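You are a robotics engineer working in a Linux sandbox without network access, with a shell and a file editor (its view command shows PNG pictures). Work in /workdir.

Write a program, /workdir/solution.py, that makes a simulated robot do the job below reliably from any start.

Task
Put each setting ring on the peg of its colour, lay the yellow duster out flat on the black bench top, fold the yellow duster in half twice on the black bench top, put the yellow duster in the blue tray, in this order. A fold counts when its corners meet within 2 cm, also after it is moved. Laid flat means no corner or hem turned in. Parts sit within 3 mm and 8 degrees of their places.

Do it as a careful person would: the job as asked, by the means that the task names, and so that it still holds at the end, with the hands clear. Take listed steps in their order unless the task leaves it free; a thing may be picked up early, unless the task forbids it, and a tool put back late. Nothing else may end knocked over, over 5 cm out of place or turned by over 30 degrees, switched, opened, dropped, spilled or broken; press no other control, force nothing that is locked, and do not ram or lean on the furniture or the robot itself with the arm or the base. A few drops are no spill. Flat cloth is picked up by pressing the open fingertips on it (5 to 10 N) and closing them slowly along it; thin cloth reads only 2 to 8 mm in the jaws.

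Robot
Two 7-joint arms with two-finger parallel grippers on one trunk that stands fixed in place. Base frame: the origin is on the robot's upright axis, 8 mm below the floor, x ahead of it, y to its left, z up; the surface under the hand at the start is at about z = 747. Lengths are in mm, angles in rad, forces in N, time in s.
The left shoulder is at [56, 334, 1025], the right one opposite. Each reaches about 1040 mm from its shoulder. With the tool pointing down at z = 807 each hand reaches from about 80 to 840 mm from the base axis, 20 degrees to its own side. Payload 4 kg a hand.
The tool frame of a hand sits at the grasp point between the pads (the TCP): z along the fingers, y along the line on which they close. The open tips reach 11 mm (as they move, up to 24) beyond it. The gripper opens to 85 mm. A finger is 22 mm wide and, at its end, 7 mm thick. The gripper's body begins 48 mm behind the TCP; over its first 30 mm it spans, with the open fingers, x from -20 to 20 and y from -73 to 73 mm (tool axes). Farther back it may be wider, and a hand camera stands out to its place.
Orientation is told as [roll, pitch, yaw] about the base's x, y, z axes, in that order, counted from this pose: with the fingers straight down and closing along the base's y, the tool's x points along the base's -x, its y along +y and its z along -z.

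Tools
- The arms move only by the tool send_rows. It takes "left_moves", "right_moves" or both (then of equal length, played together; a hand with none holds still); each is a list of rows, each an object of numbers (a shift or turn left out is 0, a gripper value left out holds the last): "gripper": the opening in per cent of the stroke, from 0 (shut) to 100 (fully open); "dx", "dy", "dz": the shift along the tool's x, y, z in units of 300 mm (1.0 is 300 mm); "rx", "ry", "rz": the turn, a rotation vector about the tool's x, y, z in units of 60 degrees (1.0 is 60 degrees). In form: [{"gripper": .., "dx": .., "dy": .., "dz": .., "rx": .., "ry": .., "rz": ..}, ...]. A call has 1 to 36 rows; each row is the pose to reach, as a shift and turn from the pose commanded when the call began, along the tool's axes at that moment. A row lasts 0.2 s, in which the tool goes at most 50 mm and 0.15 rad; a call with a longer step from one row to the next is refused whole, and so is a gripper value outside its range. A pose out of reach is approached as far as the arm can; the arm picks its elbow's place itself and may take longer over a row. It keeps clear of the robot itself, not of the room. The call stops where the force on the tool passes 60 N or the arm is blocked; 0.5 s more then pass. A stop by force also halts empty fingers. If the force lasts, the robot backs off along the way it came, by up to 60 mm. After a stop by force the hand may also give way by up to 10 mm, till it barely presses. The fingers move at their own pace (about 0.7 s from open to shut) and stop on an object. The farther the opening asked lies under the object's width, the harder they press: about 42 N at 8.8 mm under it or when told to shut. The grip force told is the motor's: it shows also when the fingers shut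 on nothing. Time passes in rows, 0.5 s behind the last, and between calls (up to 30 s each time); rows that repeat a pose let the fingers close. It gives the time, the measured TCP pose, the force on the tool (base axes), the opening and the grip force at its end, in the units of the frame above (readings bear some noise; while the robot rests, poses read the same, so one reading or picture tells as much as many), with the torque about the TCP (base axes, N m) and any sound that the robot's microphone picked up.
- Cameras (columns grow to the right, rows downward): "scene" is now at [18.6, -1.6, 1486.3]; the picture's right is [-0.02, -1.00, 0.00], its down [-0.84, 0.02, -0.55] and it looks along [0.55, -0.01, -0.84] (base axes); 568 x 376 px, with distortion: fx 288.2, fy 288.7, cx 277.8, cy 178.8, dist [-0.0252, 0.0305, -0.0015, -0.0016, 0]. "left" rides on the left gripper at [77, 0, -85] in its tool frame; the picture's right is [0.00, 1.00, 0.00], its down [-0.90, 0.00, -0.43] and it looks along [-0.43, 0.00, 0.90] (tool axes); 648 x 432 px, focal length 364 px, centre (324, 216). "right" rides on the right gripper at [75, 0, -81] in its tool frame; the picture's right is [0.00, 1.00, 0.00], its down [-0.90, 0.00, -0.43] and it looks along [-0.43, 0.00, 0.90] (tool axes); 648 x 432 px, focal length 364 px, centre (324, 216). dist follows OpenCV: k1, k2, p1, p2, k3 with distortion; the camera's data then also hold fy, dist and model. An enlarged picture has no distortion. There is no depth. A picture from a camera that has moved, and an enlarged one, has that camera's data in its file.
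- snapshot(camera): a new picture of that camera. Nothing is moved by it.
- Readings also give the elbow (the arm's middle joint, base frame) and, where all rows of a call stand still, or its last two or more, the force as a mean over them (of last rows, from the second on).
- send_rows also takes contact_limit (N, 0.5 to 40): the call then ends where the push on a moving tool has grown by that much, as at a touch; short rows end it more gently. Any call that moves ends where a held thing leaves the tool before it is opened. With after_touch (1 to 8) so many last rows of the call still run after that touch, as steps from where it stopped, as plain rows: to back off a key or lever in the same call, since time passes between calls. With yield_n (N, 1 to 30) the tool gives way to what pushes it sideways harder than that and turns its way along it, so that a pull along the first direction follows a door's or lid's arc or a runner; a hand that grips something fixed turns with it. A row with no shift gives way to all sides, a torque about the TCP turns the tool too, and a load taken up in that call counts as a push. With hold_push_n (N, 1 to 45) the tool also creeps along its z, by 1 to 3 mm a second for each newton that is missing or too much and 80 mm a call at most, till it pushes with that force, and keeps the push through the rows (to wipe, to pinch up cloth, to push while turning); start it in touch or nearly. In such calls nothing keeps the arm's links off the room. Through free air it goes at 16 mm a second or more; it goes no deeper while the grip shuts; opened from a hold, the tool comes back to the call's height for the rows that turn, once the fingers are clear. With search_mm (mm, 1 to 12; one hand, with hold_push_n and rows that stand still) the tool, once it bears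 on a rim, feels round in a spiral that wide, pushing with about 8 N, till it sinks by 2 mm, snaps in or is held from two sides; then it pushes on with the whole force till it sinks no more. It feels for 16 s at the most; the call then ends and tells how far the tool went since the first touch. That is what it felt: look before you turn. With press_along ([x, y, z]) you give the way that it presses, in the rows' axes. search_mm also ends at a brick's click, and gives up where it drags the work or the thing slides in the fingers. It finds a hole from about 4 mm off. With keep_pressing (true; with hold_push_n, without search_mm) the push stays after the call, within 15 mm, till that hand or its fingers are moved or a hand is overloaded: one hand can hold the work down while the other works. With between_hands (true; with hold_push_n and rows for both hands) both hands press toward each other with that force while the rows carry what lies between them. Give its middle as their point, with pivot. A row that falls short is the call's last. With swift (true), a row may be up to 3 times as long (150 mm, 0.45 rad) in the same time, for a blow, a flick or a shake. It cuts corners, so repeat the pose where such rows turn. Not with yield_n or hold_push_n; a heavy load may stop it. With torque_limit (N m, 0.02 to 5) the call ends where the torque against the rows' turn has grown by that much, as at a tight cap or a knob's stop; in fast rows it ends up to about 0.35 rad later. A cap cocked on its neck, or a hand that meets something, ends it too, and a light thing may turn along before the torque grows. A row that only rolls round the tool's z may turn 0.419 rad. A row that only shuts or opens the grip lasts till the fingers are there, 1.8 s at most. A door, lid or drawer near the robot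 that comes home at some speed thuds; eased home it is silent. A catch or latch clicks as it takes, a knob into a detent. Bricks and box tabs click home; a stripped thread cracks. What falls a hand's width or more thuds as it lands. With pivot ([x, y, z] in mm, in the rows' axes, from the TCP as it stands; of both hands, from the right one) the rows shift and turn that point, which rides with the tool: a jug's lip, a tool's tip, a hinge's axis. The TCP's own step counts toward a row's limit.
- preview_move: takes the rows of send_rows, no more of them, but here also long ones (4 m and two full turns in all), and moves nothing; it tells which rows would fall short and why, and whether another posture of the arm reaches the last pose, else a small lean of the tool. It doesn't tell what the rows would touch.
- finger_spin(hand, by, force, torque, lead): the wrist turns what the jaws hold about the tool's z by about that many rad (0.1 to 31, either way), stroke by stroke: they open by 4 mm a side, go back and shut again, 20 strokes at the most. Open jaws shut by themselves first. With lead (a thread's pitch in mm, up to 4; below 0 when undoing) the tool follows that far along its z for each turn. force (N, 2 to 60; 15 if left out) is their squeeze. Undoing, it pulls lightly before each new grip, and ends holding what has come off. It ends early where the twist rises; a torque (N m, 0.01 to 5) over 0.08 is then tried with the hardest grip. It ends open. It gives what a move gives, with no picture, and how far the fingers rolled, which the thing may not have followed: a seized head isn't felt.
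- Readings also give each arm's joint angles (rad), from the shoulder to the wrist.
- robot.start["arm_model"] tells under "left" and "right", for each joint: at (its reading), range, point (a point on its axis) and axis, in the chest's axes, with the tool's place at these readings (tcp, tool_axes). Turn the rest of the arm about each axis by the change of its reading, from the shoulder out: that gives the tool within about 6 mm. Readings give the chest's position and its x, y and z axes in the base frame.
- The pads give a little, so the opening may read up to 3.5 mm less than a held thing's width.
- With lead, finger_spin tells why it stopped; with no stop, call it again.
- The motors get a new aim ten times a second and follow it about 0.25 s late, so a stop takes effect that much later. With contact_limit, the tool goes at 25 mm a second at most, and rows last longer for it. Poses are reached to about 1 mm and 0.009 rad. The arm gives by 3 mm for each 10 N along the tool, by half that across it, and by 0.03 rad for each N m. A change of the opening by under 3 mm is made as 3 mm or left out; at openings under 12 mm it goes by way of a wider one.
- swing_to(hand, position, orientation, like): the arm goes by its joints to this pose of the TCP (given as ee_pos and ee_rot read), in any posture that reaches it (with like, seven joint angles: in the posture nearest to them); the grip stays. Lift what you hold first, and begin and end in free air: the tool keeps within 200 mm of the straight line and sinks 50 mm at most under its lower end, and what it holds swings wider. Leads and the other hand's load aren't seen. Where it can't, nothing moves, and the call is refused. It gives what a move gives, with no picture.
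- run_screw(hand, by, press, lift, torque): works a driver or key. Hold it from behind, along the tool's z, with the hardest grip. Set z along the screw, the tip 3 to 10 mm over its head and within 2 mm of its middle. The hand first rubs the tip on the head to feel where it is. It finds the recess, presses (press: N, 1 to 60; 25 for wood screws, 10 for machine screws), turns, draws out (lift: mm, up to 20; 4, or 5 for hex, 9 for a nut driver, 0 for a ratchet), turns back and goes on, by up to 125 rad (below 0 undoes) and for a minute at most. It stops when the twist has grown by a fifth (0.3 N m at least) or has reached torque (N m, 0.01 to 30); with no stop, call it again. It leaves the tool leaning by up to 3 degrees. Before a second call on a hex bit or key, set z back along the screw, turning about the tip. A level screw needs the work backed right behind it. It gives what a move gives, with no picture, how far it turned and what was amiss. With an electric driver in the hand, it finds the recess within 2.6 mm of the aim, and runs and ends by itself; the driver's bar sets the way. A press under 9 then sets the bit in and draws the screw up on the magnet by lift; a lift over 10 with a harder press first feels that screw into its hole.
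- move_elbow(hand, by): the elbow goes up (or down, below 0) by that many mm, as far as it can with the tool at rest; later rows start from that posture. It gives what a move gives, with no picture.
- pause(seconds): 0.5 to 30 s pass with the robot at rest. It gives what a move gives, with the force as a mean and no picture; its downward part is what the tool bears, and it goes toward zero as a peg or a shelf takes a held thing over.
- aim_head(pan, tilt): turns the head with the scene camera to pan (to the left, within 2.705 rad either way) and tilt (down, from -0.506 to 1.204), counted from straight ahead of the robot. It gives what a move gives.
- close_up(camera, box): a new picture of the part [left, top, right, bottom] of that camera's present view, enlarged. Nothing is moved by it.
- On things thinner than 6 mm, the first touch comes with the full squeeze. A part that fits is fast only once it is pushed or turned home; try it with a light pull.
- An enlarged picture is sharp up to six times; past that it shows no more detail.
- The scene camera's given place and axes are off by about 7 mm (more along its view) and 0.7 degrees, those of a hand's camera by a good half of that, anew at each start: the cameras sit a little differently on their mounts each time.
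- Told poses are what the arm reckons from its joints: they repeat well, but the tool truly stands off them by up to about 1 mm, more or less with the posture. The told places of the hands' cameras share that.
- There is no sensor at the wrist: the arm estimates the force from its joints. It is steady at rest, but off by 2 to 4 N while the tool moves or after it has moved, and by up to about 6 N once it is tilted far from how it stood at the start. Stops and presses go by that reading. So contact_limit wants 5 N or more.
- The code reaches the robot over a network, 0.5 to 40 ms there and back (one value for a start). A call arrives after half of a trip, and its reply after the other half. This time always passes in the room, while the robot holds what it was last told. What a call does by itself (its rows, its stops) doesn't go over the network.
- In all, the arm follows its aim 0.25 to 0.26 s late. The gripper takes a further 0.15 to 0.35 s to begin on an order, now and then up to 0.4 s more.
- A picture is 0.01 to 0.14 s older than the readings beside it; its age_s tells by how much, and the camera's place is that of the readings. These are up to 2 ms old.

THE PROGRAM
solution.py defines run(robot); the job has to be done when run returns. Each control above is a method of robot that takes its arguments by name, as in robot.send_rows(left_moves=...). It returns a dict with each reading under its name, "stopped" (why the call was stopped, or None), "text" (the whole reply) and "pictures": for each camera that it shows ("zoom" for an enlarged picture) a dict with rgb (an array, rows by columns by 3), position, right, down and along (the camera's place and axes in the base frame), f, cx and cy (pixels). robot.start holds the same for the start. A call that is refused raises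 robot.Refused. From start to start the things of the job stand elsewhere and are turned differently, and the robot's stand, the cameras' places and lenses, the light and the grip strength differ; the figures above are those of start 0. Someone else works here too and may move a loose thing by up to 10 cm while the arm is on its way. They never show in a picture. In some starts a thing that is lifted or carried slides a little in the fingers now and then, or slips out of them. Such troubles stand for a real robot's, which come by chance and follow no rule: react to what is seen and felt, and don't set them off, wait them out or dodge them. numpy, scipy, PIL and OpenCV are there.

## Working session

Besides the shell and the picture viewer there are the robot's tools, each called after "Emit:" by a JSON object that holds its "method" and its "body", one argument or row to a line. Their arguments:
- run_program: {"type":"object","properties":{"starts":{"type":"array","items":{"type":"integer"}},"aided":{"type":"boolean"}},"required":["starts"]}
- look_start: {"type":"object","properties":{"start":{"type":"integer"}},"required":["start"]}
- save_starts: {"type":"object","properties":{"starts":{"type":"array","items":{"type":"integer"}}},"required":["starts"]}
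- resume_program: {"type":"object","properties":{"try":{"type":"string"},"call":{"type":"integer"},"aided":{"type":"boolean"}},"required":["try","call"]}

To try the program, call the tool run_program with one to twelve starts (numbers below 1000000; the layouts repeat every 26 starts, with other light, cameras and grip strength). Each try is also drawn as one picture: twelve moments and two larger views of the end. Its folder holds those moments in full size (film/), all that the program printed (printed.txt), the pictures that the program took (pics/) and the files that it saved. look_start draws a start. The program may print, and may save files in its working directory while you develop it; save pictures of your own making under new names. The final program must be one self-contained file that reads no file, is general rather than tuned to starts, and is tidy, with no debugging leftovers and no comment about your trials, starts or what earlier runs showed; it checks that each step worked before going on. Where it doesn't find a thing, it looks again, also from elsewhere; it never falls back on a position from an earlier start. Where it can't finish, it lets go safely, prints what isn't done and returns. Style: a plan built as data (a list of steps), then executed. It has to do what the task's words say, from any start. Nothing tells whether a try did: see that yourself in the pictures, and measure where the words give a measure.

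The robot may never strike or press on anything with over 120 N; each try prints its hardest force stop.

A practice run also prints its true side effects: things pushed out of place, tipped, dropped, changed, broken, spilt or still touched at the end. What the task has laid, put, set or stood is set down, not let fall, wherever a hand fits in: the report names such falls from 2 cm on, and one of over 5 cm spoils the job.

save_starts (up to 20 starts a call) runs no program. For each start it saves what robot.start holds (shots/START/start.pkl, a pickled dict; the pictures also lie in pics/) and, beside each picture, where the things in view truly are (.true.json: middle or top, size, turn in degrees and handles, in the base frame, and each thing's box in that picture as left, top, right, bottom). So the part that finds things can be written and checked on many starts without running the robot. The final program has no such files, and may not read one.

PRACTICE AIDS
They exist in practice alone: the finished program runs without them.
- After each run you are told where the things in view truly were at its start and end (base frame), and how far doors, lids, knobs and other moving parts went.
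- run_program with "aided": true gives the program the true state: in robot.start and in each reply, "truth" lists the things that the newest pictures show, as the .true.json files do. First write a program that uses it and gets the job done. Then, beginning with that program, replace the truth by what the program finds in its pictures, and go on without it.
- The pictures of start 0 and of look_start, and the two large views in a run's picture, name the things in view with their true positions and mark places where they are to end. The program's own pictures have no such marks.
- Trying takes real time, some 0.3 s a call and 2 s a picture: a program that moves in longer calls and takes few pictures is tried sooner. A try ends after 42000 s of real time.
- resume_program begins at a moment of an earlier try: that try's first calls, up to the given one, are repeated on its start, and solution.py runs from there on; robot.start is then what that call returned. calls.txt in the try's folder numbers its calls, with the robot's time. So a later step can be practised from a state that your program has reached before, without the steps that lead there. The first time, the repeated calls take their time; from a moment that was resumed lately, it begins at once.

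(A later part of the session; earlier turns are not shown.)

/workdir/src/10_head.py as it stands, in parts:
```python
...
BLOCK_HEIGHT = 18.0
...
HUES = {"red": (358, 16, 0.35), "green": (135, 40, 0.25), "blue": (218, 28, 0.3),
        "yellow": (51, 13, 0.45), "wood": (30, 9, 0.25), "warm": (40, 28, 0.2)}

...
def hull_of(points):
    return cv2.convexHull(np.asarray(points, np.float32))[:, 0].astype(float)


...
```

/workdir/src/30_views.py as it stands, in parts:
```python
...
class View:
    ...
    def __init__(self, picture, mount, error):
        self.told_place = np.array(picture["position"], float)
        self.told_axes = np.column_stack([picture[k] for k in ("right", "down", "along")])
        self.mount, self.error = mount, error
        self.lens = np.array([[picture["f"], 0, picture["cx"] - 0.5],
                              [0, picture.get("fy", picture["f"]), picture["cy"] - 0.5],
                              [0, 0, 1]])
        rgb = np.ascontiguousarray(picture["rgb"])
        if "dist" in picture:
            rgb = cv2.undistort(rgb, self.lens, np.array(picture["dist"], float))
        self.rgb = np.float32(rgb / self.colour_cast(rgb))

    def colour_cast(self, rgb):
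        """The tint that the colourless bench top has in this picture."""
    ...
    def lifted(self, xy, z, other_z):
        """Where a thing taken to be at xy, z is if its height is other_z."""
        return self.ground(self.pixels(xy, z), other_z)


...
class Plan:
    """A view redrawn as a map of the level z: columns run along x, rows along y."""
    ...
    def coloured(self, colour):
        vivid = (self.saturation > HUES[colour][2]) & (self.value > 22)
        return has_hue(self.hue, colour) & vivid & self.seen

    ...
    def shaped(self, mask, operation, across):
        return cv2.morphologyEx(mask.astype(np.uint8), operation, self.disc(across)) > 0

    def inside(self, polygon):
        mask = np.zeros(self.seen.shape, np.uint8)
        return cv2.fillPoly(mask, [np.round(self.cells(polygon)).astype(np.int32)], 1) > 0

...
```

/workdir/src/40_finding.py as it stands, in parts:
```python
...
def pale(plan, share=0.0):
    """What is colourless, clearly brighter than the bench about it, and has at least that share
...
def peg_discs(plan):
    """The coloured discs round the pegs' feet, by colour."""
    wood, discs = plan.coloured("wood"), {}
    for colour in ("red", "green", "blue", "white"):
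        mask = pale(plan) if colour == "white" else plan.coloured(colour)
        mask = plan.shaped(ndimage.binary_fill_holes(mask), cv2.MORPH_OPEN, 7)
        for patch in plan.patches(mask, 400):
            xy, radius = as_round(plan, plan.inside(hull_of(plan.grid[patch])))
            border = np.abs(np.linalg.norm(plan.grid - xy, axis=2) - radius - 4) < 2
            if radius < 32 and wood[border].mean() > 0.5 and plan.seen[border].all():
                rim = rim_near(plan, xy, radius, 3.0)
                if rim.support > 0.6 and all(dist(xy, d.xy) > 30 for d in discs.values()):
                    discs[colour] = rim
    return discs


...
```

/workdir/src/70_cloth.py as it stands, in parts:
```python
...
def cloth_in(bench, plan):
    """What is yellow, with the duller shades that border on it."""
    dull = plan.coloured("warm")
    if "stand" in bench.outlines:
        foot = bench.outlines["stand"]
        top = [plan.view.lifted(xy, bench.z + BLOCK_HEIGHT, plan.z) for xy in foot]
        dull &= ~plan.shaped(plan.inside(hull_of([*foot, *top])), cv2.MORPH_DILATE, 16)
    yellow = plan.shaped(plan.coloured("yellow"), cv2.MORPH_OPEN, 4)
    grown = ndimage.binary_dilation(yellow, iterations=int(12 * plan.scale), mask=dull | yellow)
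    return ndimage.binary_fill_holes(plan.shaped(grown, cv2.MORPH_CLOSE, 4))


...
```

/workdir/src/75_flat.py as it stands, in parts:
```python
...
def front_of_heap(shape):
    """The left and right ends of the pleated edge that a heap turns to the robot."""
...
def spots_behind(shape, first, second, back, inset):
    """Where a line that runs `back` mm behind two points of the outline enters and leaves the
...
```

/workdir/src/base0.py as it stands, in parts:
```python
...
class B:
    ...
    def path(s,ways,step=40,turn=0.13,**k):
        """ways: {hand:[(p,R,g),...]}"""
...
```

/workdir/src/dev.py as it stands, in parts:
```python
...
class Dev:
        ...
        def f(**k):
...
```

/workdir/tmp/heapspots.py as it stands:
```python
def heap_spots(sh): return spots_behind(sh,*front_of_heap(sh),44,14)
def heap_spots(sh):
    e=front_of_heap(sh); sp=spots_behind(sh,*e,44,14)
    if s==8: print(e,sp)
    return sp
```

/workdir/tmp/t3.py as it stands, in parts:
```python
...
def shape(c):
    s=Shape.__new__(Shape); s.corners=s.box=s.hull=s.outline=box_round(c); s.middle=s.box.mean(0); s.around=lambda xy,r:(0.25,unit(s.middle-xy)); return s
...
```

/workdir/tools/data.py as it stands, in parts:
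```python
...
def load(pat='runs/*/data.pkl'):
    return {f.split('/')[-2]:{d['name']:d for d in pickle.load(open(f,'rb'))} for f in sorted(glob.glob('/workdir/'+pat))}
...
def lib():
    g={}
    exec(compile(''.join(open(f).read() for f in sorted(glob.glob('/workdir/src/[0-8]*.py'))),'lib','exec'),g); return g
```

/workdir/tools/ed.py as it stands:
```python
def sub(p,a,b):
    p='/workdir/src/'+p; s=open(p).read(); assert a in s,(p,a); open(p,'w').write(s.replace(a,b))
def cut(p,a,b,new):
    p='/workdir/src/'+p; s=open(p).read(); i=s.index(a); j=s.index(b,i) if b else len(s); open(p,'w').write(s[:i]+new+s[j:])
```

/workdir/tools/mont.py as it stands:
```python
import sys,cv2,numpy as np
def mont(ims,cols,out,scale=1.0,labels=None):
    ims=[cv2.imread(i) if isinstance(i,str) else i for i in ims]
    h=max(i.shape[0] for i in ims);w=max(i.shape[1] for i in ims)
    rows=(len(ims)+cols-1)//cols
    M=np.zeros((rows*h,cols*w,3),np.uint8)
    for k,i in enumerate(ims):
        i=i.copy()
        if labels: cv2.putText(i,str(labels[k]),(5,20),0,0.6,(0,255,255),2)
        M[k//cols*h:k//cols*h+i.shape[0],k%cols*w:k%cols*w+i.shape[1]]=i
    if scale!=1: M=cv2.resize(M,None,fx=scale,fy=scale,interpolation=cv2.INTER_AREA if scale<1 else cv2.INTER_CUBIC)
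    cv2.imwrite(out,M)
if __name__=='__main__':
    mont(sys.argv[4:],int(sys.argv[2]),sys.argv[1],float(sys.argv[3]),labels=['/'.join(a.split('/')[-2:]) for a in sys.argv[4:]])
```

```bash
cd /workdir && sed -n '/STEP put_ring white/,/STEP put_ring blue/p' runs/040_start8/log.txt | cut -c1-250 | head -40; ls runs/040_start8/pics | head -50
```

```text
#33 STEP put_ring white
>> 34 send_ 9 2s t64.4 | l [511.5, 287.6, 853.3] y175 F[-1.1, -0.6, 1.6] w41.5 e274 j0.2
>> 35 snapshot {'camera': 'left'}
>> 36 send_ 4 1s t66.0 | l [510.9, 290.6, 788.2] y175 F[-1.3, -1.4, -1.2] w41.5 e275 j0.2
>> 37 snapshot {'camera': 'left'}
#37 white ([512.3, 290.5], 12.59, 2.9, 'white') (0.0, 3.05, 3.53)
>> 38 send_ 7 2s t68.3 | l [512.1, 291.2, 757.9] y175 F[-0.7, -1.9, 2.2] w41.5 e272 j0.2
>> 39 send_ 3 1s t70.0 | l [512.0, 290.8, 757.9] y175 F[-0.45, -1.25, 0.84] w25.5 e272 j0.2
#39 width 25.5
>> 40 send_ 9 3s t72.4 | l [652.5, 192.5, 804.4] y-158 F[-1.6, -0.8, -0.7] w25.5 e200 j-0.4
>> 41 snapshot {'camera': 'left'}
#41 held [3.9 1.4] -1.23 0.82 disc [-0.2  0. ] -0.52 1.0
>> 42 send_ 2 1s t73.5 | l [668.5, 200.4, 801.8] y-158 F[-2.2, -1.2, 4.4] w25.5 e206 j-0.4
>> 43 send_ 1 1s t74.2 | l [668.6, 200.4, 801.8] y-158 F[-2.1, -0.5, 8.0] w25.5 e206 j-0.4
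>> 44 send_ 1 1s t74.9 | l [668.5, 200.3, 801.8] y-157 F[-2.8, 0.6, 12.3] w25.5 e205 j-0.4
>> 45 send_ 1 1s t75.6 | l [668.1, 199.6, 801.2] y-157 F[-4.9, 1.4, 15.0] w25.5 e205 j-0.4
>> 46 send_ 10 2s t77.7 | l [665.4, 197.9, 781.8] y-158 F[-0.5, -0.3, -0.3] w25.5 e204 j-0.4 stopped in row 8 (left hand): the force on the tool changed by as much as was asked; the commanded pose now lies on the row's line, as far along as the tool 
#46 slide [-2.3 -1.8  5.9] [-0.5 -0.3 -0.3]
>> 47 send_ 5 2s t79.2 | l [665.1, 197.8, 781.0] y-158 F[-2.62, -0.85, 6.27] w25.5 e204 j-0.4
#47 search [-2.6 -1.9  5.1] [-2.6 -0.8  6.3]
>> 48 send_ 1 1s t80.7 | l [664.9, 197.8, 781.0] y-158 F[-0.61, -1.71, 0.84] w35.2 e204 j-0.4
>> 49 send_ 3 1s t81.9 | l [664.9, 198.0, 820.2] y-158 F[-2.5, -0.6, -0.5] w35.2 e208 j-0.4
>> 50 snapshot {'camera': 'left'}
#50 sits white [-2.4 -1.1] -0.58 0.47
#50 SETBACK the white ring is not seen on its peg
#50 STEP put_ring white
>> 51 send_ 14 2s t85.3 | l [330.3, 400.7, 1031.5] y180 F[0.0, -0.7, -0.3] w35.2 e340 j0.2
>> 52 close_up {'camera': 'scene', 'box': [113, 99, 258, 195]}
>> 53 close_up {'camera': 'scene', 'box': [60, 153, 272, 293]}
>> 54 close_up {'camera': 'scene', 'box': [206, 99, 351, 195]}
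>> 55 close_up {'camera': 'scene', 'box': [172, 153, 384, 293]}
>> 56 close_up {'camera': 'scene', 'box': [298, 99, 443, 195]}
>> 57 close_up {'camera': 'scene', 'box': [285, 153, 497, 293]}
>> 58 send_ 13 3s t90.6 | l [752.5, 344.2, 1047.9] y-179 F[-1.3, 1.0, 0.2] w35.2 e302 j0.1
>> 59 snapshot {'camera': 'left'}
>> 60 send_ 13 2s t94.2 | l [329.7, 399.7, 1029.1] y180 F[-2.6, -1.4, -0.2] w35.2 e341 j0.2
>> 61 send_ 7 2s t96.3 | l [498.5, 344.8, 1042.4] y-178 F[-1.1, -0.1, 1.3] w35.2 e306 j0.1
>> 62 snapshot {'camera': 'left'}
>> 63 send_ 7 2s t98.6 | l [330.0, 400.2, 1029.9] y-180 F[-1.5, -2.4, 2.1] w35.2 e341 j0.2
>> 64 send_ 15 3s t102.2 | l [707.6, 16.8, 1046.5] y154 F[-1.6, -0.3, -1.0] w35.2 e196 j0.1
000_left.json
000_left.png
000_right.json
000_right.png
000_scene.json
000_scene.png
006_scene.json
006_scene.png
007_scene.json
007_scene.png
019_zoom.json
019_zoom.png
020_zoom.json
020_zoom.png
022_left.json
022_left.png
025_left.json
025_left.png
027_left.json
027_left.png
030_left.json
030_left.png
032_left.json
032_left.png
036_scene.json
036_scene.png
037_zoom.json
037_zoom.png
038_zoom.json
038_zoom.png
039_zoom.json
039_zoom.png
040_zoom.json
040_zoom.png
041_zoom.json
041_zoom.png
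043_left.json
043_left.png
046_left.json
046_left.png
051_left.json
051_left.png
061_left.json
061_left.png
064_zoom.json
064_zoom.png
065_zoom.json
065_zoom.png
066_zoom.json
066_zoom.png
```

```bash
cd /workdir && P=runs/040_start13/pics; Q=runs/040_start8/pics; python3 tools/mont.py tmp/a.png 3 0.75 $P/023_left.png $P/026_left.png $P/028_left.png $Q/046_left.png $Q/051_left.png $Q/061_left.png
```

```text
(no output)
```

View /workdir/tmp/a.png

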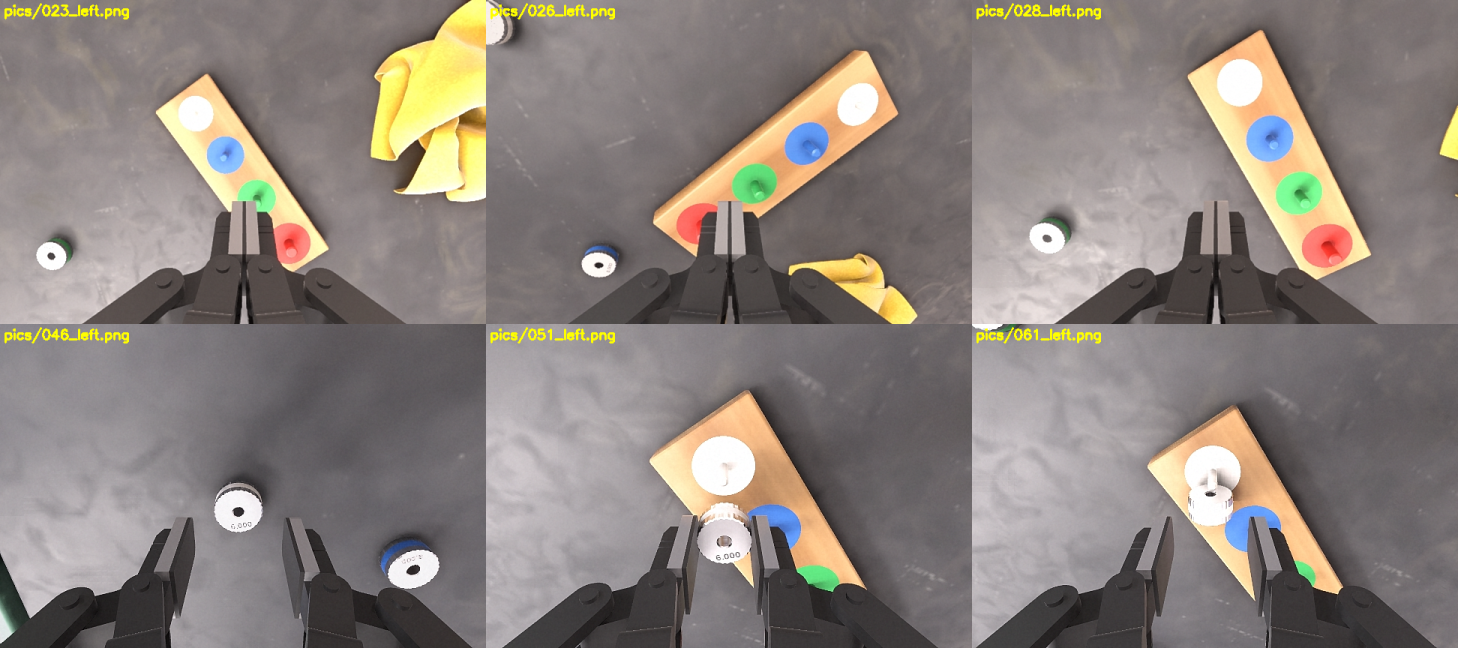

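```bash
cd /workdir && grep -h "held " runs/03[6-9]*/log.txt runs/040*/log.txt | grep '^#' | awk '{$1="";print}' | cut -c1-60 | sort | uniq | head -70; grep -n -B3 -A1 "left the tool" runs/040_start5/log.txt runs/040_start8/log.txt | cut -c1-330; cat runs/040_start5/printed.txt | head -20
```

```text
 SETBACK stopped in row 14 (left hand): the held thing left 
 SETBACK stopped in row 5 (left hand): the held thing left t
 SETBACK stopped in row 6 (left hand): the held thing left t
 SETBACK stopped in row 7 (left hand): the held thing left t
 held [ 0.1 -0. ] -0.21 0.78 disc [0.1 1.2] -1.15 0.86
 held [ 0.1 -0.1] -0.08 0.82 disc [-0.6 0.2] 0.26 0.88
 held [ 0.1 -0.1] -0.12 0.87 disc [-0.6 -0.5] -0.25 1.0
 held [ 0.1 -0.2] -0.1 0.9 disc [-1.5 0.7] 0.19 0.89
 held [ 0.1 -0.4] -0.03 0.78 disc [ 1.2 -0.1] -1.15 0.88
 held [ 0.1 -0.6] -0.14 0.85 disc [ 0.8 -0. ] -1.04 0.87
 held [ 0.7 -0.2] -0.19 0.84 disc [-1.7 -0.3] -0.33 1.0
 held [ 0.7 -0.2] -0.24 0.85 disc [-1.6 0.1] -0.34 0.9
 held [ 1. -0.7] -0.55 0.88 disc [-0.2 -0. ] 0.07 0.97
 held [ 1.4 -1. ] -0.87 0.88 disc [ 0.3 -0.6] -0.02 1.0
 held [-0. -0.1] -0.65 0.86 disc [0. 0.9] -0.81 0.93
 held [-0. -0.3] -0.54 0.94 disc [ 0.4 -0. ] 0.07 1.0
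 held [-0. 0.2] -0.47 0.76 disc [-0.3 0. ] -0.23 1.0
 held [-0.1 -0.1] -0.12 0.87 disc [-0. 0.1] 0.37 1.0
 held [-0.1 -0.1] -0.98 0.72 disc [-0. 0.1] 0.39 1.0
 held [-0.1 -0.2] -0.54 0.88 disc [-0. -0.1] 0.14 0.94
 held [-0.1 -0.4] -0.08 0.78 disc [-0.9 4.2] 0.07 0.97
 held [-0.1 -0.4] -0.42 0.85 disc [0. 0.2] -0.92 1.0
 held [-0.1 -0.4] -0.45 0.85 disc [0.2 0.7] -1.04 0.97
 held [-0.1 0. ] -0.03 0.81 disc [-0.1 0. ] 0.47 1.0
 held [-0.1 0.1] -0.11 0.82 disc [-1.2 -0. ] 0.47 0.95
 held [-0.1 0.2] -0.25 0.86 disc [-0.5 -0.1] -0.41 0.81
 held [-0.1 0.2] 0.02 0.8 disc [-0.4 -0.4] -0.45 0.91
 held [-0.1 0.4] -0.05 0.8 disc [-0.3 0.3] 0.33 1.0
 held [-0.1 0.5] -0.23 0.9 disc [ 0.5 -0.5] 0.41 1.0
 held [-0.2 -0.2] -0.46 0.77 disc [0.3 0.2] -0.17 1.0
 held [-0.2 -0.2] -0.54 0.78 disc [ 0.2 -0.1] 0.29 1.0
 held [-0.2 -0.3] -0.2 0.88 disc [ 0.5 -0.6] 0.27 1.0
 held [-0.2 -0.3] -0.51 0.76 disc [ 0.2 -0.4] 0.2 1.0
 held [-0.2 -0.5] -0.23 0.82 disc [ 2.6 -0.5] -0.35 1.0
 held [-0.2 -0.8] -0.43 0.88 disc [0.2 0.2] -0.91 0.96
 held [-0.2 0.4] -0.02 0.72 disc [-0.3 -0.4] 0.56 0.9
 held [-0.2 0.4] -0.14 0.82 disc [-1.3 0.2] -0.27 1.0
 held [-0.3 -0.3] -0.4 0.85 disc [0.1 0.4] -0.96 1.0
 held [-0.3 0. ] -0.49 0.82 disc [0.4 1.7] -1.06 0.88
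 held [-0.3 0.1] -0.08 0.85 disc [-1.5 0.7] 0.21 1.0
 held [-0.3 0.2] -0.2 0.89 disc [-0. -0.3] 0.38 1.0
 held [-0.4 -0.1] -0.5 0.82 disc [-0.3 -0.4] 0.13 1.0
 held [-0.4 -0.2] -0.02 0.82 disc [-0.8 -0.1] 0.29 1.0
 held [-0.4 -0.3] -0.6 0.89 disc [-0.2 0.8] -0.77 0.95
 held [-0.4 -0.4] -0.63 0.88 disc [-0. 0.3] -0.87 0.96
 held [-0.4 -0.8] -0.6 0.82 disc [0. 0.4] -0.81 0.92
 held [-0.4 0.1] -0.37 0.81 disc [-0.4 0.2] 0.18 1.0
 held [-0.4 0.1] -0.5 0.93 disc [ 0.3 -0.3] 0.11 1.0
 held [-0.5 -0.4] -0.45 0.88 disc [-0.5 -0.4] 0.58 0.86
 held [-0.5 -0.5] -0.68 0.88 disc [0.2 0.4] -0.89 0.96
 held [-0.5 0.5] -0.68 0.86 disc [0.1 0.5] -0.35 1.0
 held [-0.6 -0.1] -0.5 0.75 disc [-0.4 -0.3] 0.27 1.0
 held [-0.6 -0.2] -0.19 0.85 disc [0.1 0.3] 0.34 1.0
 held [-0.6 -0.2] -0.49 0.92 disc [-0.6 -0.5] -0.25 0.93
 held [-0.6 -0.4] -0.37 0.82 disc [-0. 0.1] 0.22 1.0
 held [-0.6 -0.8] -0.68 0.89 disc [-0.4 -0.2] -0.77 0.96
 held [-0.6 0.1] -0.47 0.76 disc [-0.5 -0.3] 0.31 1.0
 held [-0.6 0.2] -0.01 0.79 disc [-0.9 0.2] 0.47 0.96
 held [-0.6 0.4] -0.64 0.82 disc [-0.1 0.8] -0.3 1.0
 held [-0.7 -0.6] -0.61 0.86 disc [0.4 1. ] -0.88 0.91
 held [-0.7 -0.8] -0.55 0.87 disc [0.1 0.1] -0.86 0.94
 held [-1. -0.1] -0.53 0.88 disc [-0.5 0.1] 0.69 0.88
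 held [-1.5 -0.8] -0.05 0.79 disc [-0.2 -0.5] 0.32 1.0
 held [0. 0.1] -0.08 0.86 disc [ 0.2 -0.3] -0.17 1.0
 held [0. 0.3] -0.13 0.74 disc [-0.6 -0. ] 0.51 1.0
 held [0.2 0.1] -0.14 0.8 disc [-0.5 -0.9] 0.44 0.97
 held [0.2 0.1] -0.15 0.78 disc [-0.4 -1.1] 0.45 1.0
 held [0.3 0.1] -0.15 0.82 disc [-0.3 0.2] 0.11 0.88
 held [0.3 0.4] -0.19 0.89 disc [-0.2 0.4] -0.22 1.0
 held [0.4 0.5] -0.17 0.78 disc [-0.5 0. ] 0.49 0.89
runs/040_start5/log.txt-45->> 37 send_ 7 1s t67.5 | l [383.9, 173.9, 775.4] y154 F[0.5, 2.2, -1.6] w42.5 e239 j-0.2
runs/040_start5/log.txt-46->> 38 send_ 3 1s t69.3 | l [383.9, 174.0, 775.4] y154 F[0.45, 2.17, -1.46] w25.7 e239 j-0.2
runs/040_start5/log.txt-47-#38 width 25.7
runs/040_start5/log.txt:48:>> 39 send_ 14 1s t70.7 | l [481.5, 162.1, 821.0] y155 F[0.7, 1.0, -1.3] w16.4 e276 j-0.1 stopped in row 6 (left hand): the held thing left the tool; the commanded pose is now the measured one
runs/040_start5/log.txt:49:#39 SETBACK stopped in row 6 (left hand): the held thing left the tool; the commanded pose is now the measured one
runs/040_start5/log.txt-50-#39 STEP put_ring white
--
runs/040_start5/log.txt-81->> 63 send_ 6 2s t99.8 | l [611.6, -3.2, 774.6] y154 F[0.6, 0.2, -1.5] w45.6 e173 j-0.2
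runs/040_start5/log.txt-82->> 64 send_ 3 2s t101.5 | l [611.6, -3.2, 774.6] y154 F[0.58, 0.03, -1.39] w29.6 e173 j-0.2
runs/040_start5/log.txt-83-#64 width 29.6
runs/040_start5/log.txt:84:>> 65 send_ 14 2s t102.8 | l [620.8, 18.2, 888.1] y155 F[1.6, 1.9, 1.0] w19.5 e204 j-0.2 stopped in row 5 (left hand): the held thing left the tool; the commanded pose is now the measured one
runs/040_start5/log.txt:85:#65 SETBACK stopped in row 5 (left hand): the held thing left the tool; the commanded pose is now the measured one
runs/040_start5/log.txt-86-#65 STEP put_ring blue
--
runs/040_start8/log.txt-146->> 120 send_ 6 1s t189.1 | l [717.3, 340.7, 758.5] y-180 F[-2.5, 0.2, 2.2] w47.5 e301 j0.2
runs/040_start8/log.txt-147->> 121 send_ 3 1s t190.8 | l [717.3, 340.6, 758.8] y-180 F[-2.4, 0.02, 2.42] w31.5 e301 j0.2
runs/040_start8/log.txt-148-#121 width 31.5
runs/040_start8/log.txt:149:>> 122 send_ 12 2s t192.6 | l [658.9, 231.0, 804.0] y-173 F[0.2, -0.4, -1.3] w20.8 e225 j-0.1 stopped in row 7 (left hand): the held thing left the tool; the commanded pose is now the measured one
runs/040_start8/log.txt:150:#122 SETBACK stopped in row 7 (left hand): the held thing left the tool; the commanded pose is now the measured one
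runs/040_start8/log.txt-151-#122 STEP put_ring green
SETBACK 39 put_ring stopped in row 6 (left hand): the held thing left the tool; the commanded pose is now the measured one
SETBACK 65 put_ring stopped in row 5 (left hand): the held thing left the tool; the commanded pose is now the measured one
SETBACK 165 fold_once the first fold is not even
[9, 351, 9, 345, 352, 343] 655s
```

```bash
cd /workdir && cat tools/data.py tools/lint.py; ls shots | tr '\n' ' '; cat runs/040_start13/pics/028_left.json | head -c 600
```

```text
import pickle,glob,sys,numpy as np,cv2
sys.path.insert(0,'/workdir/tools')
from mont import mont
def load(pat='runs/*/data.pkl'):
    return {f.split('/')[-2]:{d['name']:d for d in pickle.load(open(f,'rb'))} for f in sorted(glob.glob('/workdir/'+pat))}
def bgr(d): return np.ascontiguousarray(d['pic']['rgb'][:,:,::-1])
def lib():
    g={}
    exec(compile(''.join(open(f).read() for f in sorted(glob.glob('/workdir/src/[0-8]*.py'))),'lib','exec'),g); return g
import dis,builtins,sys
src=open('/workdir/solution.py').read(); code=compile(src,'solution.py','exec'); g={}; exec(code,g)
def walk(c):
    for i in dis.get_instructions(c):
        if i.opname=='LOAD_GLOBAL' and i.argval not in g and not hasattr(builtins,i.argval): print('UNDEFINED',i.argval,'in',c.co_name)
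    for k in c.co_consts:
        if hasattr(k,'co_code'): walk(k)
walk(code)
0 1 10 11 12 13 14 15 2 3 4 5 6 7 8 9 {"position": [780.4, 184.0, 959.3], "right": [-0.2013, -0.9795, 0.0008], "down": [-0.9369, 0.1928, 0.2918], "along": [-0.2859, 0.058, -0.9565], "f": 364.2, "cx": 324.0, "cy": 216.0, "age_s": 0.041}
```

```bash
cd /workdir && cat > tools/pic.py <<'E'
import json,cv2,numpy as np,sys
sys.path.insert(0,'/workdir/tools')
from data import lib
from mont import mont
g=lib(); g['DBG']=print
def view(f):
    p=json.load(open(f.replace('.png','.json'))); p['rgb']=cv2.imread(f)[:,:,::-1]; return g['View'](p,np.eye(3),np.zeros(6))
def show(plan,*masks):
    im=np.uint8(np.clip(plan.rgb,0,255))[:,:,::-1].copy()
    for m,c in zip(masks,[(255,0,255),(0,255,0),(0,0,255)]): cv2.drawContours(im,cv2.findContours(np.uint8(m),cv2.RETR_LIST,cv2.CHAIN_APPROX_NONE)[0],-1,c,1)
    return np.ascontiguousarray(im.transpose(1,0,2)[::-1,::-1])
E
cat > tmp/t4.py <<'E'
from pic import *
globals().update(g)
ims=[]
for n in (23,26,28,31,33):
    v=view(f'runs/040_start13/pics/{n:03d}_left.png'); plan=Plan(v,(705,130),180,729.5+18,2)
    d=peg_discs(plan); print(n,{c:(x.xy.round(1),round(x.radius,1),round(x.support,2)) for c,x in d.items()})
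    ims.append(show(plan,plan.coloured('wood'),plan.coloured('red')|plan.coloured('green')|plan.coloured('blue'),pale(plan)))
mont(ims,3,'tmp/a.png',0.6)
E
PYTHONPATH=tools python3 tmp/t4.py
```

```text
Traceback (most recent call last):
  File "/workdir/tmp/t4.py", line 1, in <module>
    from pic import *
  File "/workdir/tools/pic.py", line 1, in <module>
    import json,cv2,numpy as np,sys
ModuleNotFoundError: No module named 'cv2'
```

```bash
cd /workdir && echo $PYTHONPATH; PYTHONPATH=$PYTHONPATH:tools python3 tmp/t4.py
```

```text
23 {}
26 {'green': (array([679.1, 129.5]), np.float64(19.5), 1.0), 'blue': (array([730.6, 146.7]), np.float64(18.7), 1.0), 'white': (array([777.6, 162.4]), np.float64(17.0), 0.98)}
28 {'blue': (array([726.8, 150.6]), np.float64(18.5), 1.0), 'white': (array([773.4, 166.4]), np.float64(16.9), 1.0)}
31 {}
33 {'blue': (array([728.7, 155.3]), np.float64(18.5), 0.96)}
```

View /workdir/tmp/a.png

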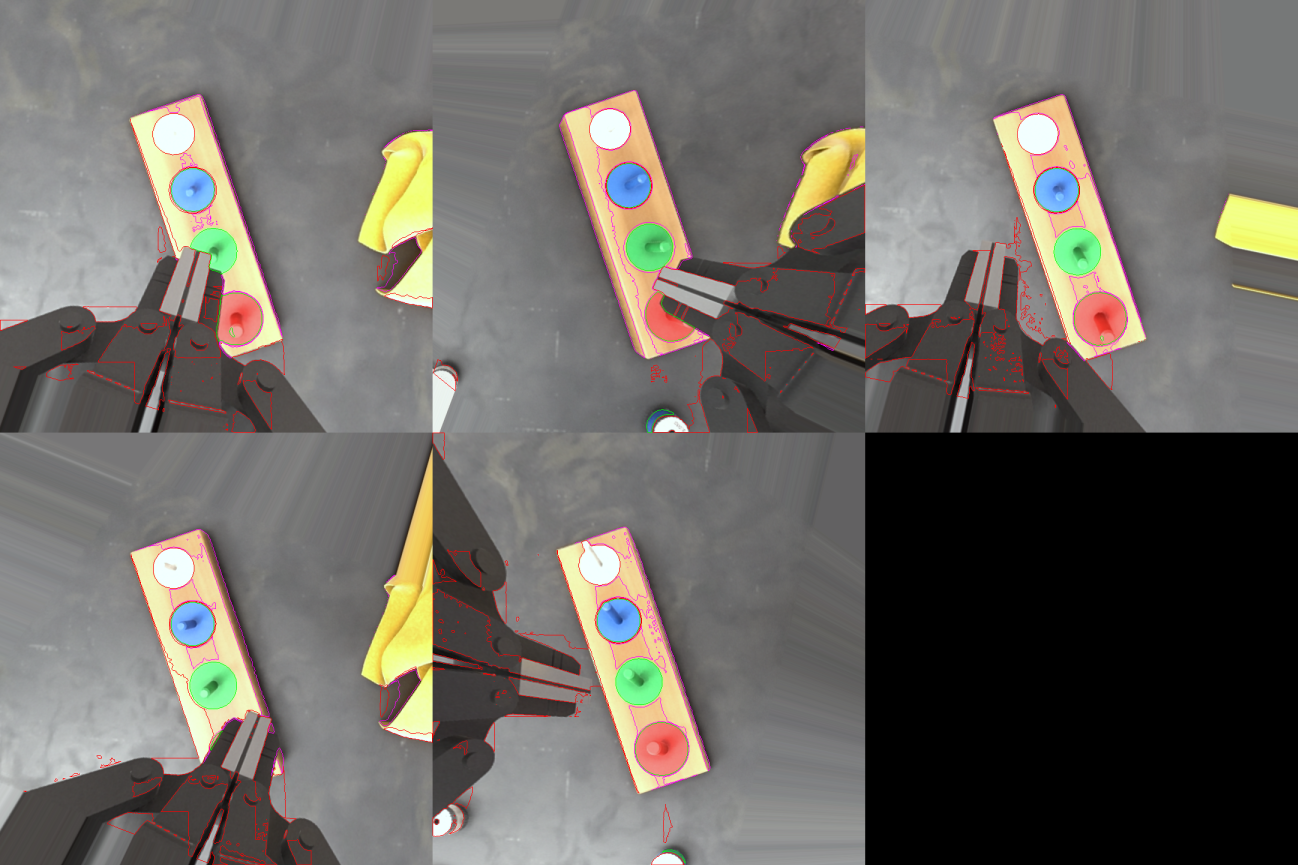

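```bash
cd /workdir && export PYTHONPATH=$PYTHONPATH:tools && python3 - <<'E'
from ed import *
sub('30_views.py',"        self.rgb = np.float32(rgb / self.colour_cast(rgb))\n","        cast = self.colour_cast(rgb)\n        self.rgb = np.float32(np.minimum(rgb / cast, 255 / cast.max()))\n")
sub('40_finding.py','plan.coloured("wood")','plan.coloured("warm")')
sub('10_head.py',' "wood": (30, 9, 0.25),','')
cut('70_cloth.py','    dull = plan.coloured("warm")','    grown =','''    yellow, dull = plan.coloured("yellow"), plan.coloured("warm")
    if "stand" in bench.outlines:
        foot = bench.outlines["stand"]
        top = [plan.view.lifted(xy, bench.z + BLOCK_HEIGHT, plan.z) for xy in foot]
        stand = plan.inside(hull_of([*foot, *top]))
        yellow, dull = yellow & ~stand, dull & ~plan.shaped(stand, cv2.MORPH_DILATE, 16)
    yellow = plan.shaped(yellow, cv2.MORPH_OPEN, 4)
''')
E
python3 tmp/t4.py | cut -c1-400; for s in 0 4 5 15 8; do echo $s $(ls runs/040_start$s | grep '^[vw]'); done
python3 tools/mont.py tmp/a.png 7 0.42 $(ls runs/040_start0/v1*.png | head -14) $(ls runs/040_start4/v[12]*.png | head -14)
```

```text
23 {'red': (array([619.5, 113.3]), np.float64(22.5), 0.78), 'green': (array([675.5, 132.2]), np.float64(19.3), 0.77), 'blue': (array([726.9, 149.5]), np.float64(18.5), 0.99)}
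0 v029.png v103.png v114.png v117.png v122.png v135.png v147.png v150.png v153.png v159.png v169.png v175.png v189.png v191.png v202.png v204.png v215.png v217.png v228.png w112.png w145.png w167.png
4 v028.png v103.png v114.png v119.png v132.png v143.png v146.png v149.png v155.png v166.png v172.png v185.png v196.png w112.png w141.png w164.png w194.png
5 v029.png v122.png v133.png v138.png v152.png v154.png v165.png w131.png
15 v029.png v098.png v109.png v112.png v115.png v120.png v134.png v136.png w107.png
8 v029.png v164.pngTraceback (most recent call last):
  File "/workdir/tmp/t4.py", line 7, in <module>
    ims.append(show(plan,plan.coloured('wood'),plan.coloured('red')|plan.coloured('green')|plan.coloured('blue'),pale(plan)))
                         ~~~~~~~~~~~~~^^^^^^^^
  File "lib", line 370, in coloured
KeyError: 'wood'
```

View /workdir/tmp/a.png

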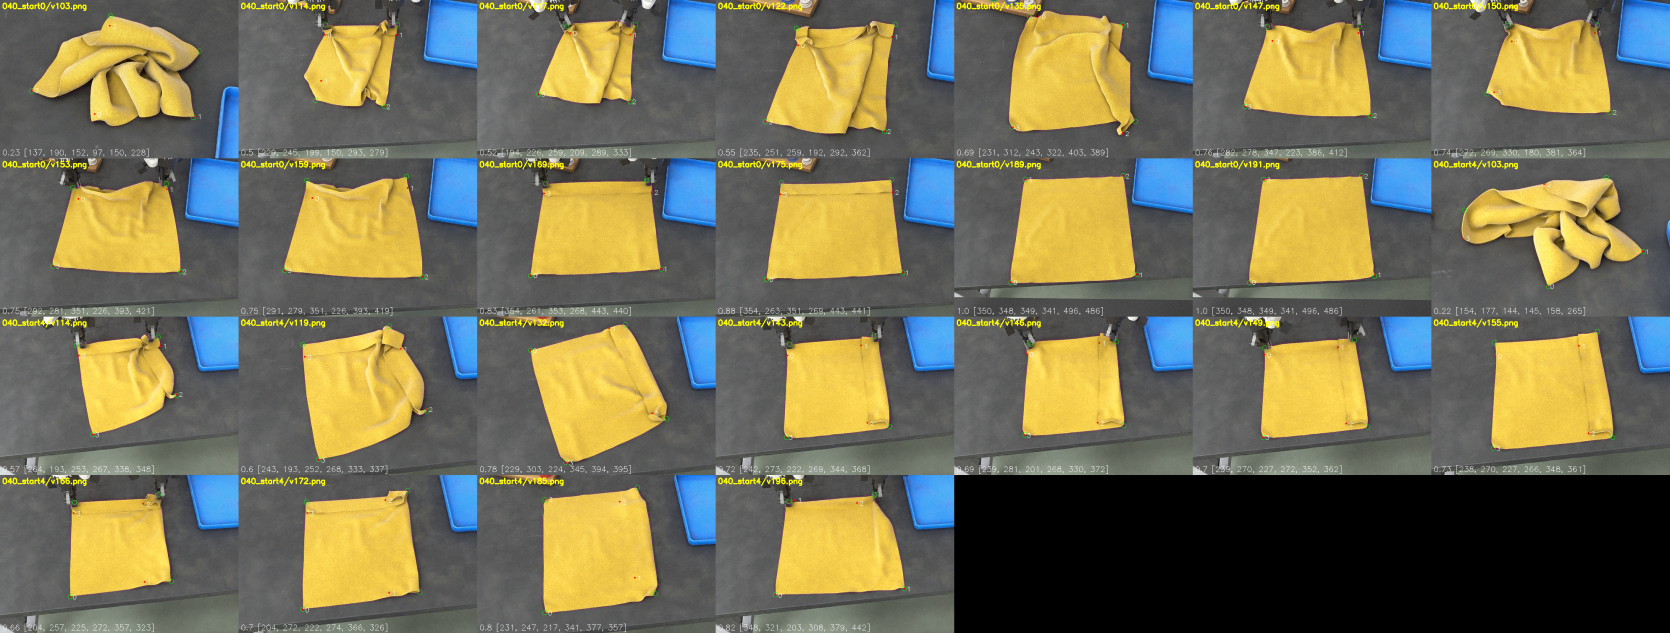

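```bash
cd /workdir && export PYTHONPATH=$PYTHONPATH:tools && sed -i "s/'wood'/'warm'/; s/round(x.radius,1)/float(round(x.radius,1))/; s/x.xy.round(1),//" tmp/t4.py && python3 tmp/t4.py | cut -c1-300
```

```text
23 {'red': (22.5, 0.78), 'green': (19.3, 0.77), 'blue': (18.5, 0.99)}
26 {'green': (19.5, 1.0), 'blue': (18.7, 1.0), 'white': (17.1, 0.98)}
28 {'red': (22.5, 1.0), 'green': (19.3, 1.0), 'blue': (18.5, 1.0), 'white': (17.0, 1.0)}
31 {'green': (19.4, 1.0), 'blue': (18.5, 1.0), 'white': (16.9, 1.0)}
33 {'red': (22.6, 1.0), 'green': (19.4, 1.0), 'blue': (18.5, 0.96), 'white': (16.9, 0.97)}
```

```bash
cd /workdir && cat tmp/t1.py; cat tmp/t3.py; sed -n '/STEP lay_flat/,$p' runs/040_start8/log.txt | cut -c1-300 | tail -6
```

```text
import sys; sys.path.insert(0,'tools')
from data import *
from layouts import layouts
g=lib(); globals().update({k:v for k,v in g.items() if not k.startswith('__')}); D=load(); L=layouts(); ims=[]
exec(open('tmp/heapspots.py').read())
class B: pass
for s in range(16):
    if s==12: continue
    k=f'027_start{s}'
    pic=D[k]['z_yellow duster']['pic'] if k in D else pickle.load(open(f'shots/{s}/start.pkl','rb'))['pictures']['scene']
    v=View(pic,np.eye(3),np.zeros(6)); l=L[s]; mid=l['duster'].mean(0)+[25,0]
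    p=Plan(v,mid,190,l['z']+2); b=B(); b.outlines={'stand':l['stand']}; b.z=l['z']
    sh=Shape(p,p.patches(cloth_in(b,p),6000)[0])
    im=np.uint8(np.clip(p.rgb,0,255))[:,:,::-1].transpose(1,0,2)[::-1,::-1].copy(); n=len(im)
    f=lambda xy:(int(n-1-p.cells(xy)[1]),int(n-1-p.cells(xy)[0]))
    for xy,ridge in heap_spots(sh):
        u=toward(ridge); w=left_of(u)
        for sg in(-1,1): cv2.line(im,f(xy+sg*20*w-11*u),f(xy+sg*20*w+11*u),(0,0,255),2)
    print(s,round(dist(*[x[0] for x in heap_spots(sh)])),end='; ')
    im=im[110:350,30:-30]; cv2.putText(im,str(s),(3,18),0,0.6,(0,0,255),2); ims.append(im)
cv2.imwrite('tmp/a.png',np.vstack([np.hstack(ims[i:i+5]) for i in range(0,15,5)]))
import sys,time; sys.path.insert(0,'tools')
from data import *
from layouts import *
from multiprocessing import Pool
g=lib(); g['DBG']=lambda *a:LOG.append(a); g['SHOW']=lambda *a:0; globals().update({k:v for k,v in g.items() if not k.startswith('__')}); L=layouts(); LOG=[]
class Done(Exception): pass
def fake(l):
    b=Bench.__new__(Bench); b.z=l['z']; b.arms=None; b.outlines={'stand':l['stand'],'tray':box_round(l['tray'])}
    c=box_round(l['bench']); E=[(p,left_of(unit(q-p))) for p,q in zip(c,np.roll(c,-1,0))]
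    b.front=max(E,key=lambda e:e[1][0]); b.edges=[b.front,min(E,key=lambda e:e[1][1]),max(E,key=lambda e:e[1][1])]; return b
def shape(c):
    s=Shape.__new__(Shape); s.corners=s.box=s.hull=s.outline=box_round(c); s.middle=s.box.mean(0); s.around=lambda xy,r:(0.25,unit(s.middle-xy)); return s
class C2(Carry):
    def through(s,*st,**k): s.worst=min([getattr(s,'worst',0)]+[s.poses(a)[1] for a in st])
    def let_go(s,at): raise Done(at,s.worst,s.grip)
def tu(bench,sh,grips,way,*a,**k):
    c=C2(bench,grips,way); c.grip=(round(min(ease(h,p) for h,p in grips.items())),round(min(apart(grips),99)),round(max(np.hypot(*p[4:]) for p in grips.values()),1)); return c
g['take_up']=tu
class FA:
    def width(s,h): return 3
    def force(s,h): return np.zeros(3)
def one(s):
    l=L[s]; b=fake(l); b.arms=FA(); ex=[]; txt=f'{s:2d}'; t=time.time()
    def do(f,ln,wd,col,lead=22):
        nonlocal txt
        try: f()
        except Done as d: at,w,gr=d.args
        R=rect(at.xy-(ln/2-lead)*toward(at.way),(ln,wd),np.degrees(at.way)); ex.append((R,col)); ex.append(([R.mean(0),at.xy],col))
        pts=np.concatenate([np.linspace(p,q,30) for p,q in zip(R,np.roll(R,1,0))])
        txt+=f' | g{gr} way{np.degrees(at.way):.0f} room{b.room()(pts[None]).min():.0f} arm{w:.0f}'; b.crease=at.way; return R
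    R=rect((430,0),(350,350),0)
    R=do(lambda:lay_by_corners(b,shape(R),np.pi),350,350,(255,255,255))
    b.duster_side=350
    R=do(lambda:fold(b,shape(R),-np.pi/2,50,40,0.17,WORK_PLACE,[-np.pi/2]),175,350,(0,0,255))
    R=do(lambda:fold(b,shape(R),b.crease+np.pi/2,350/4-59,63,0.5,WORK_PLACE,[0]),175,175,(255,0,255))
    g['find_duster']=lambda b:shape(R)
    R=do(lambda:put_in_tray(b),175,175,(0,255,0),37)
    return txt+f' {time.time()-t:.0f}s',draw(l,ex,s)
if __name__=='__main__':
    out=Pool(4).map(one,range(16)); print('\n'.join(o[0].replace('np.float64','') for o in out)); ims=[o[1] for o in out]
    cv2.imwrite('/workdir/tmp/b.png',np.vstack([np.hstack(ims[i:i+4]) for i in range(0,16,4)]))
>> 163 snapshot {'camera': 'scene'}
>> 164 close_up {'camera': 'scene', 'box': [276, 106, 370, 168]}
#164 TRUE 0.28 [121, 206, 123, 157, 169, 255] [[715, -105, 735], [644, -203, 734], [850, -207, 734], [871, -85, 734]]
#164   grips ('left', [741.6, -89.8], [244.8,   3.7,   7.8]) ('right', [ 695.1, -188.4], [64.8,  0. ,  0. ]) 40.09
>> 165 send_ 19 4s t249.6 | l [685.2, -20.5, 892.2] y-124 F[-0.7, 0.3, 0.5] w40.0 e154 j-1.4 | r [650.0, -214.7, 890.4] y79 F[-0.9, -1.4, 0.8] w40.0 e-232 j-1.8 left hand out of reach, approached as far as the arm can: row 15 (row 15: joint 4 at its end (1 is at the shoulder); short by 9.0 mm and 0.
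#165 SETBACK the left hand fell short of its pose
```

```bash
cd /workdir && cat > tmp/heapspots.py <<'E'
def heap_spots(sh): return spots_behind(sh,*front_of_heap(sh),44,14)
E
python3 tmp/t1.py && python3 - <<'E'
import cv2,numpy as np
a=cv2.imread('/workdir/tmp/a.png'); b=cv2.imread('/workdir/runs/040_start8/v164.png'); b=cv2.resize(b,None,fx=0.7,fy=0.7)
c=np.zeros((b.shape[0],a.shape[1],3),np.uint8); c[:,:b.shape[1]]=b; cv2.imwrite('/workdir/tmp/a.png',np.vstack([a,c]))
E
```

```text
0 111; 1 107; 2 127; 3 125; 4 110; 5 113; 6 103; 7 107; 8 83; 9 117; 10 138; 11 134; 13 135; 14 134; 15 126; 
```

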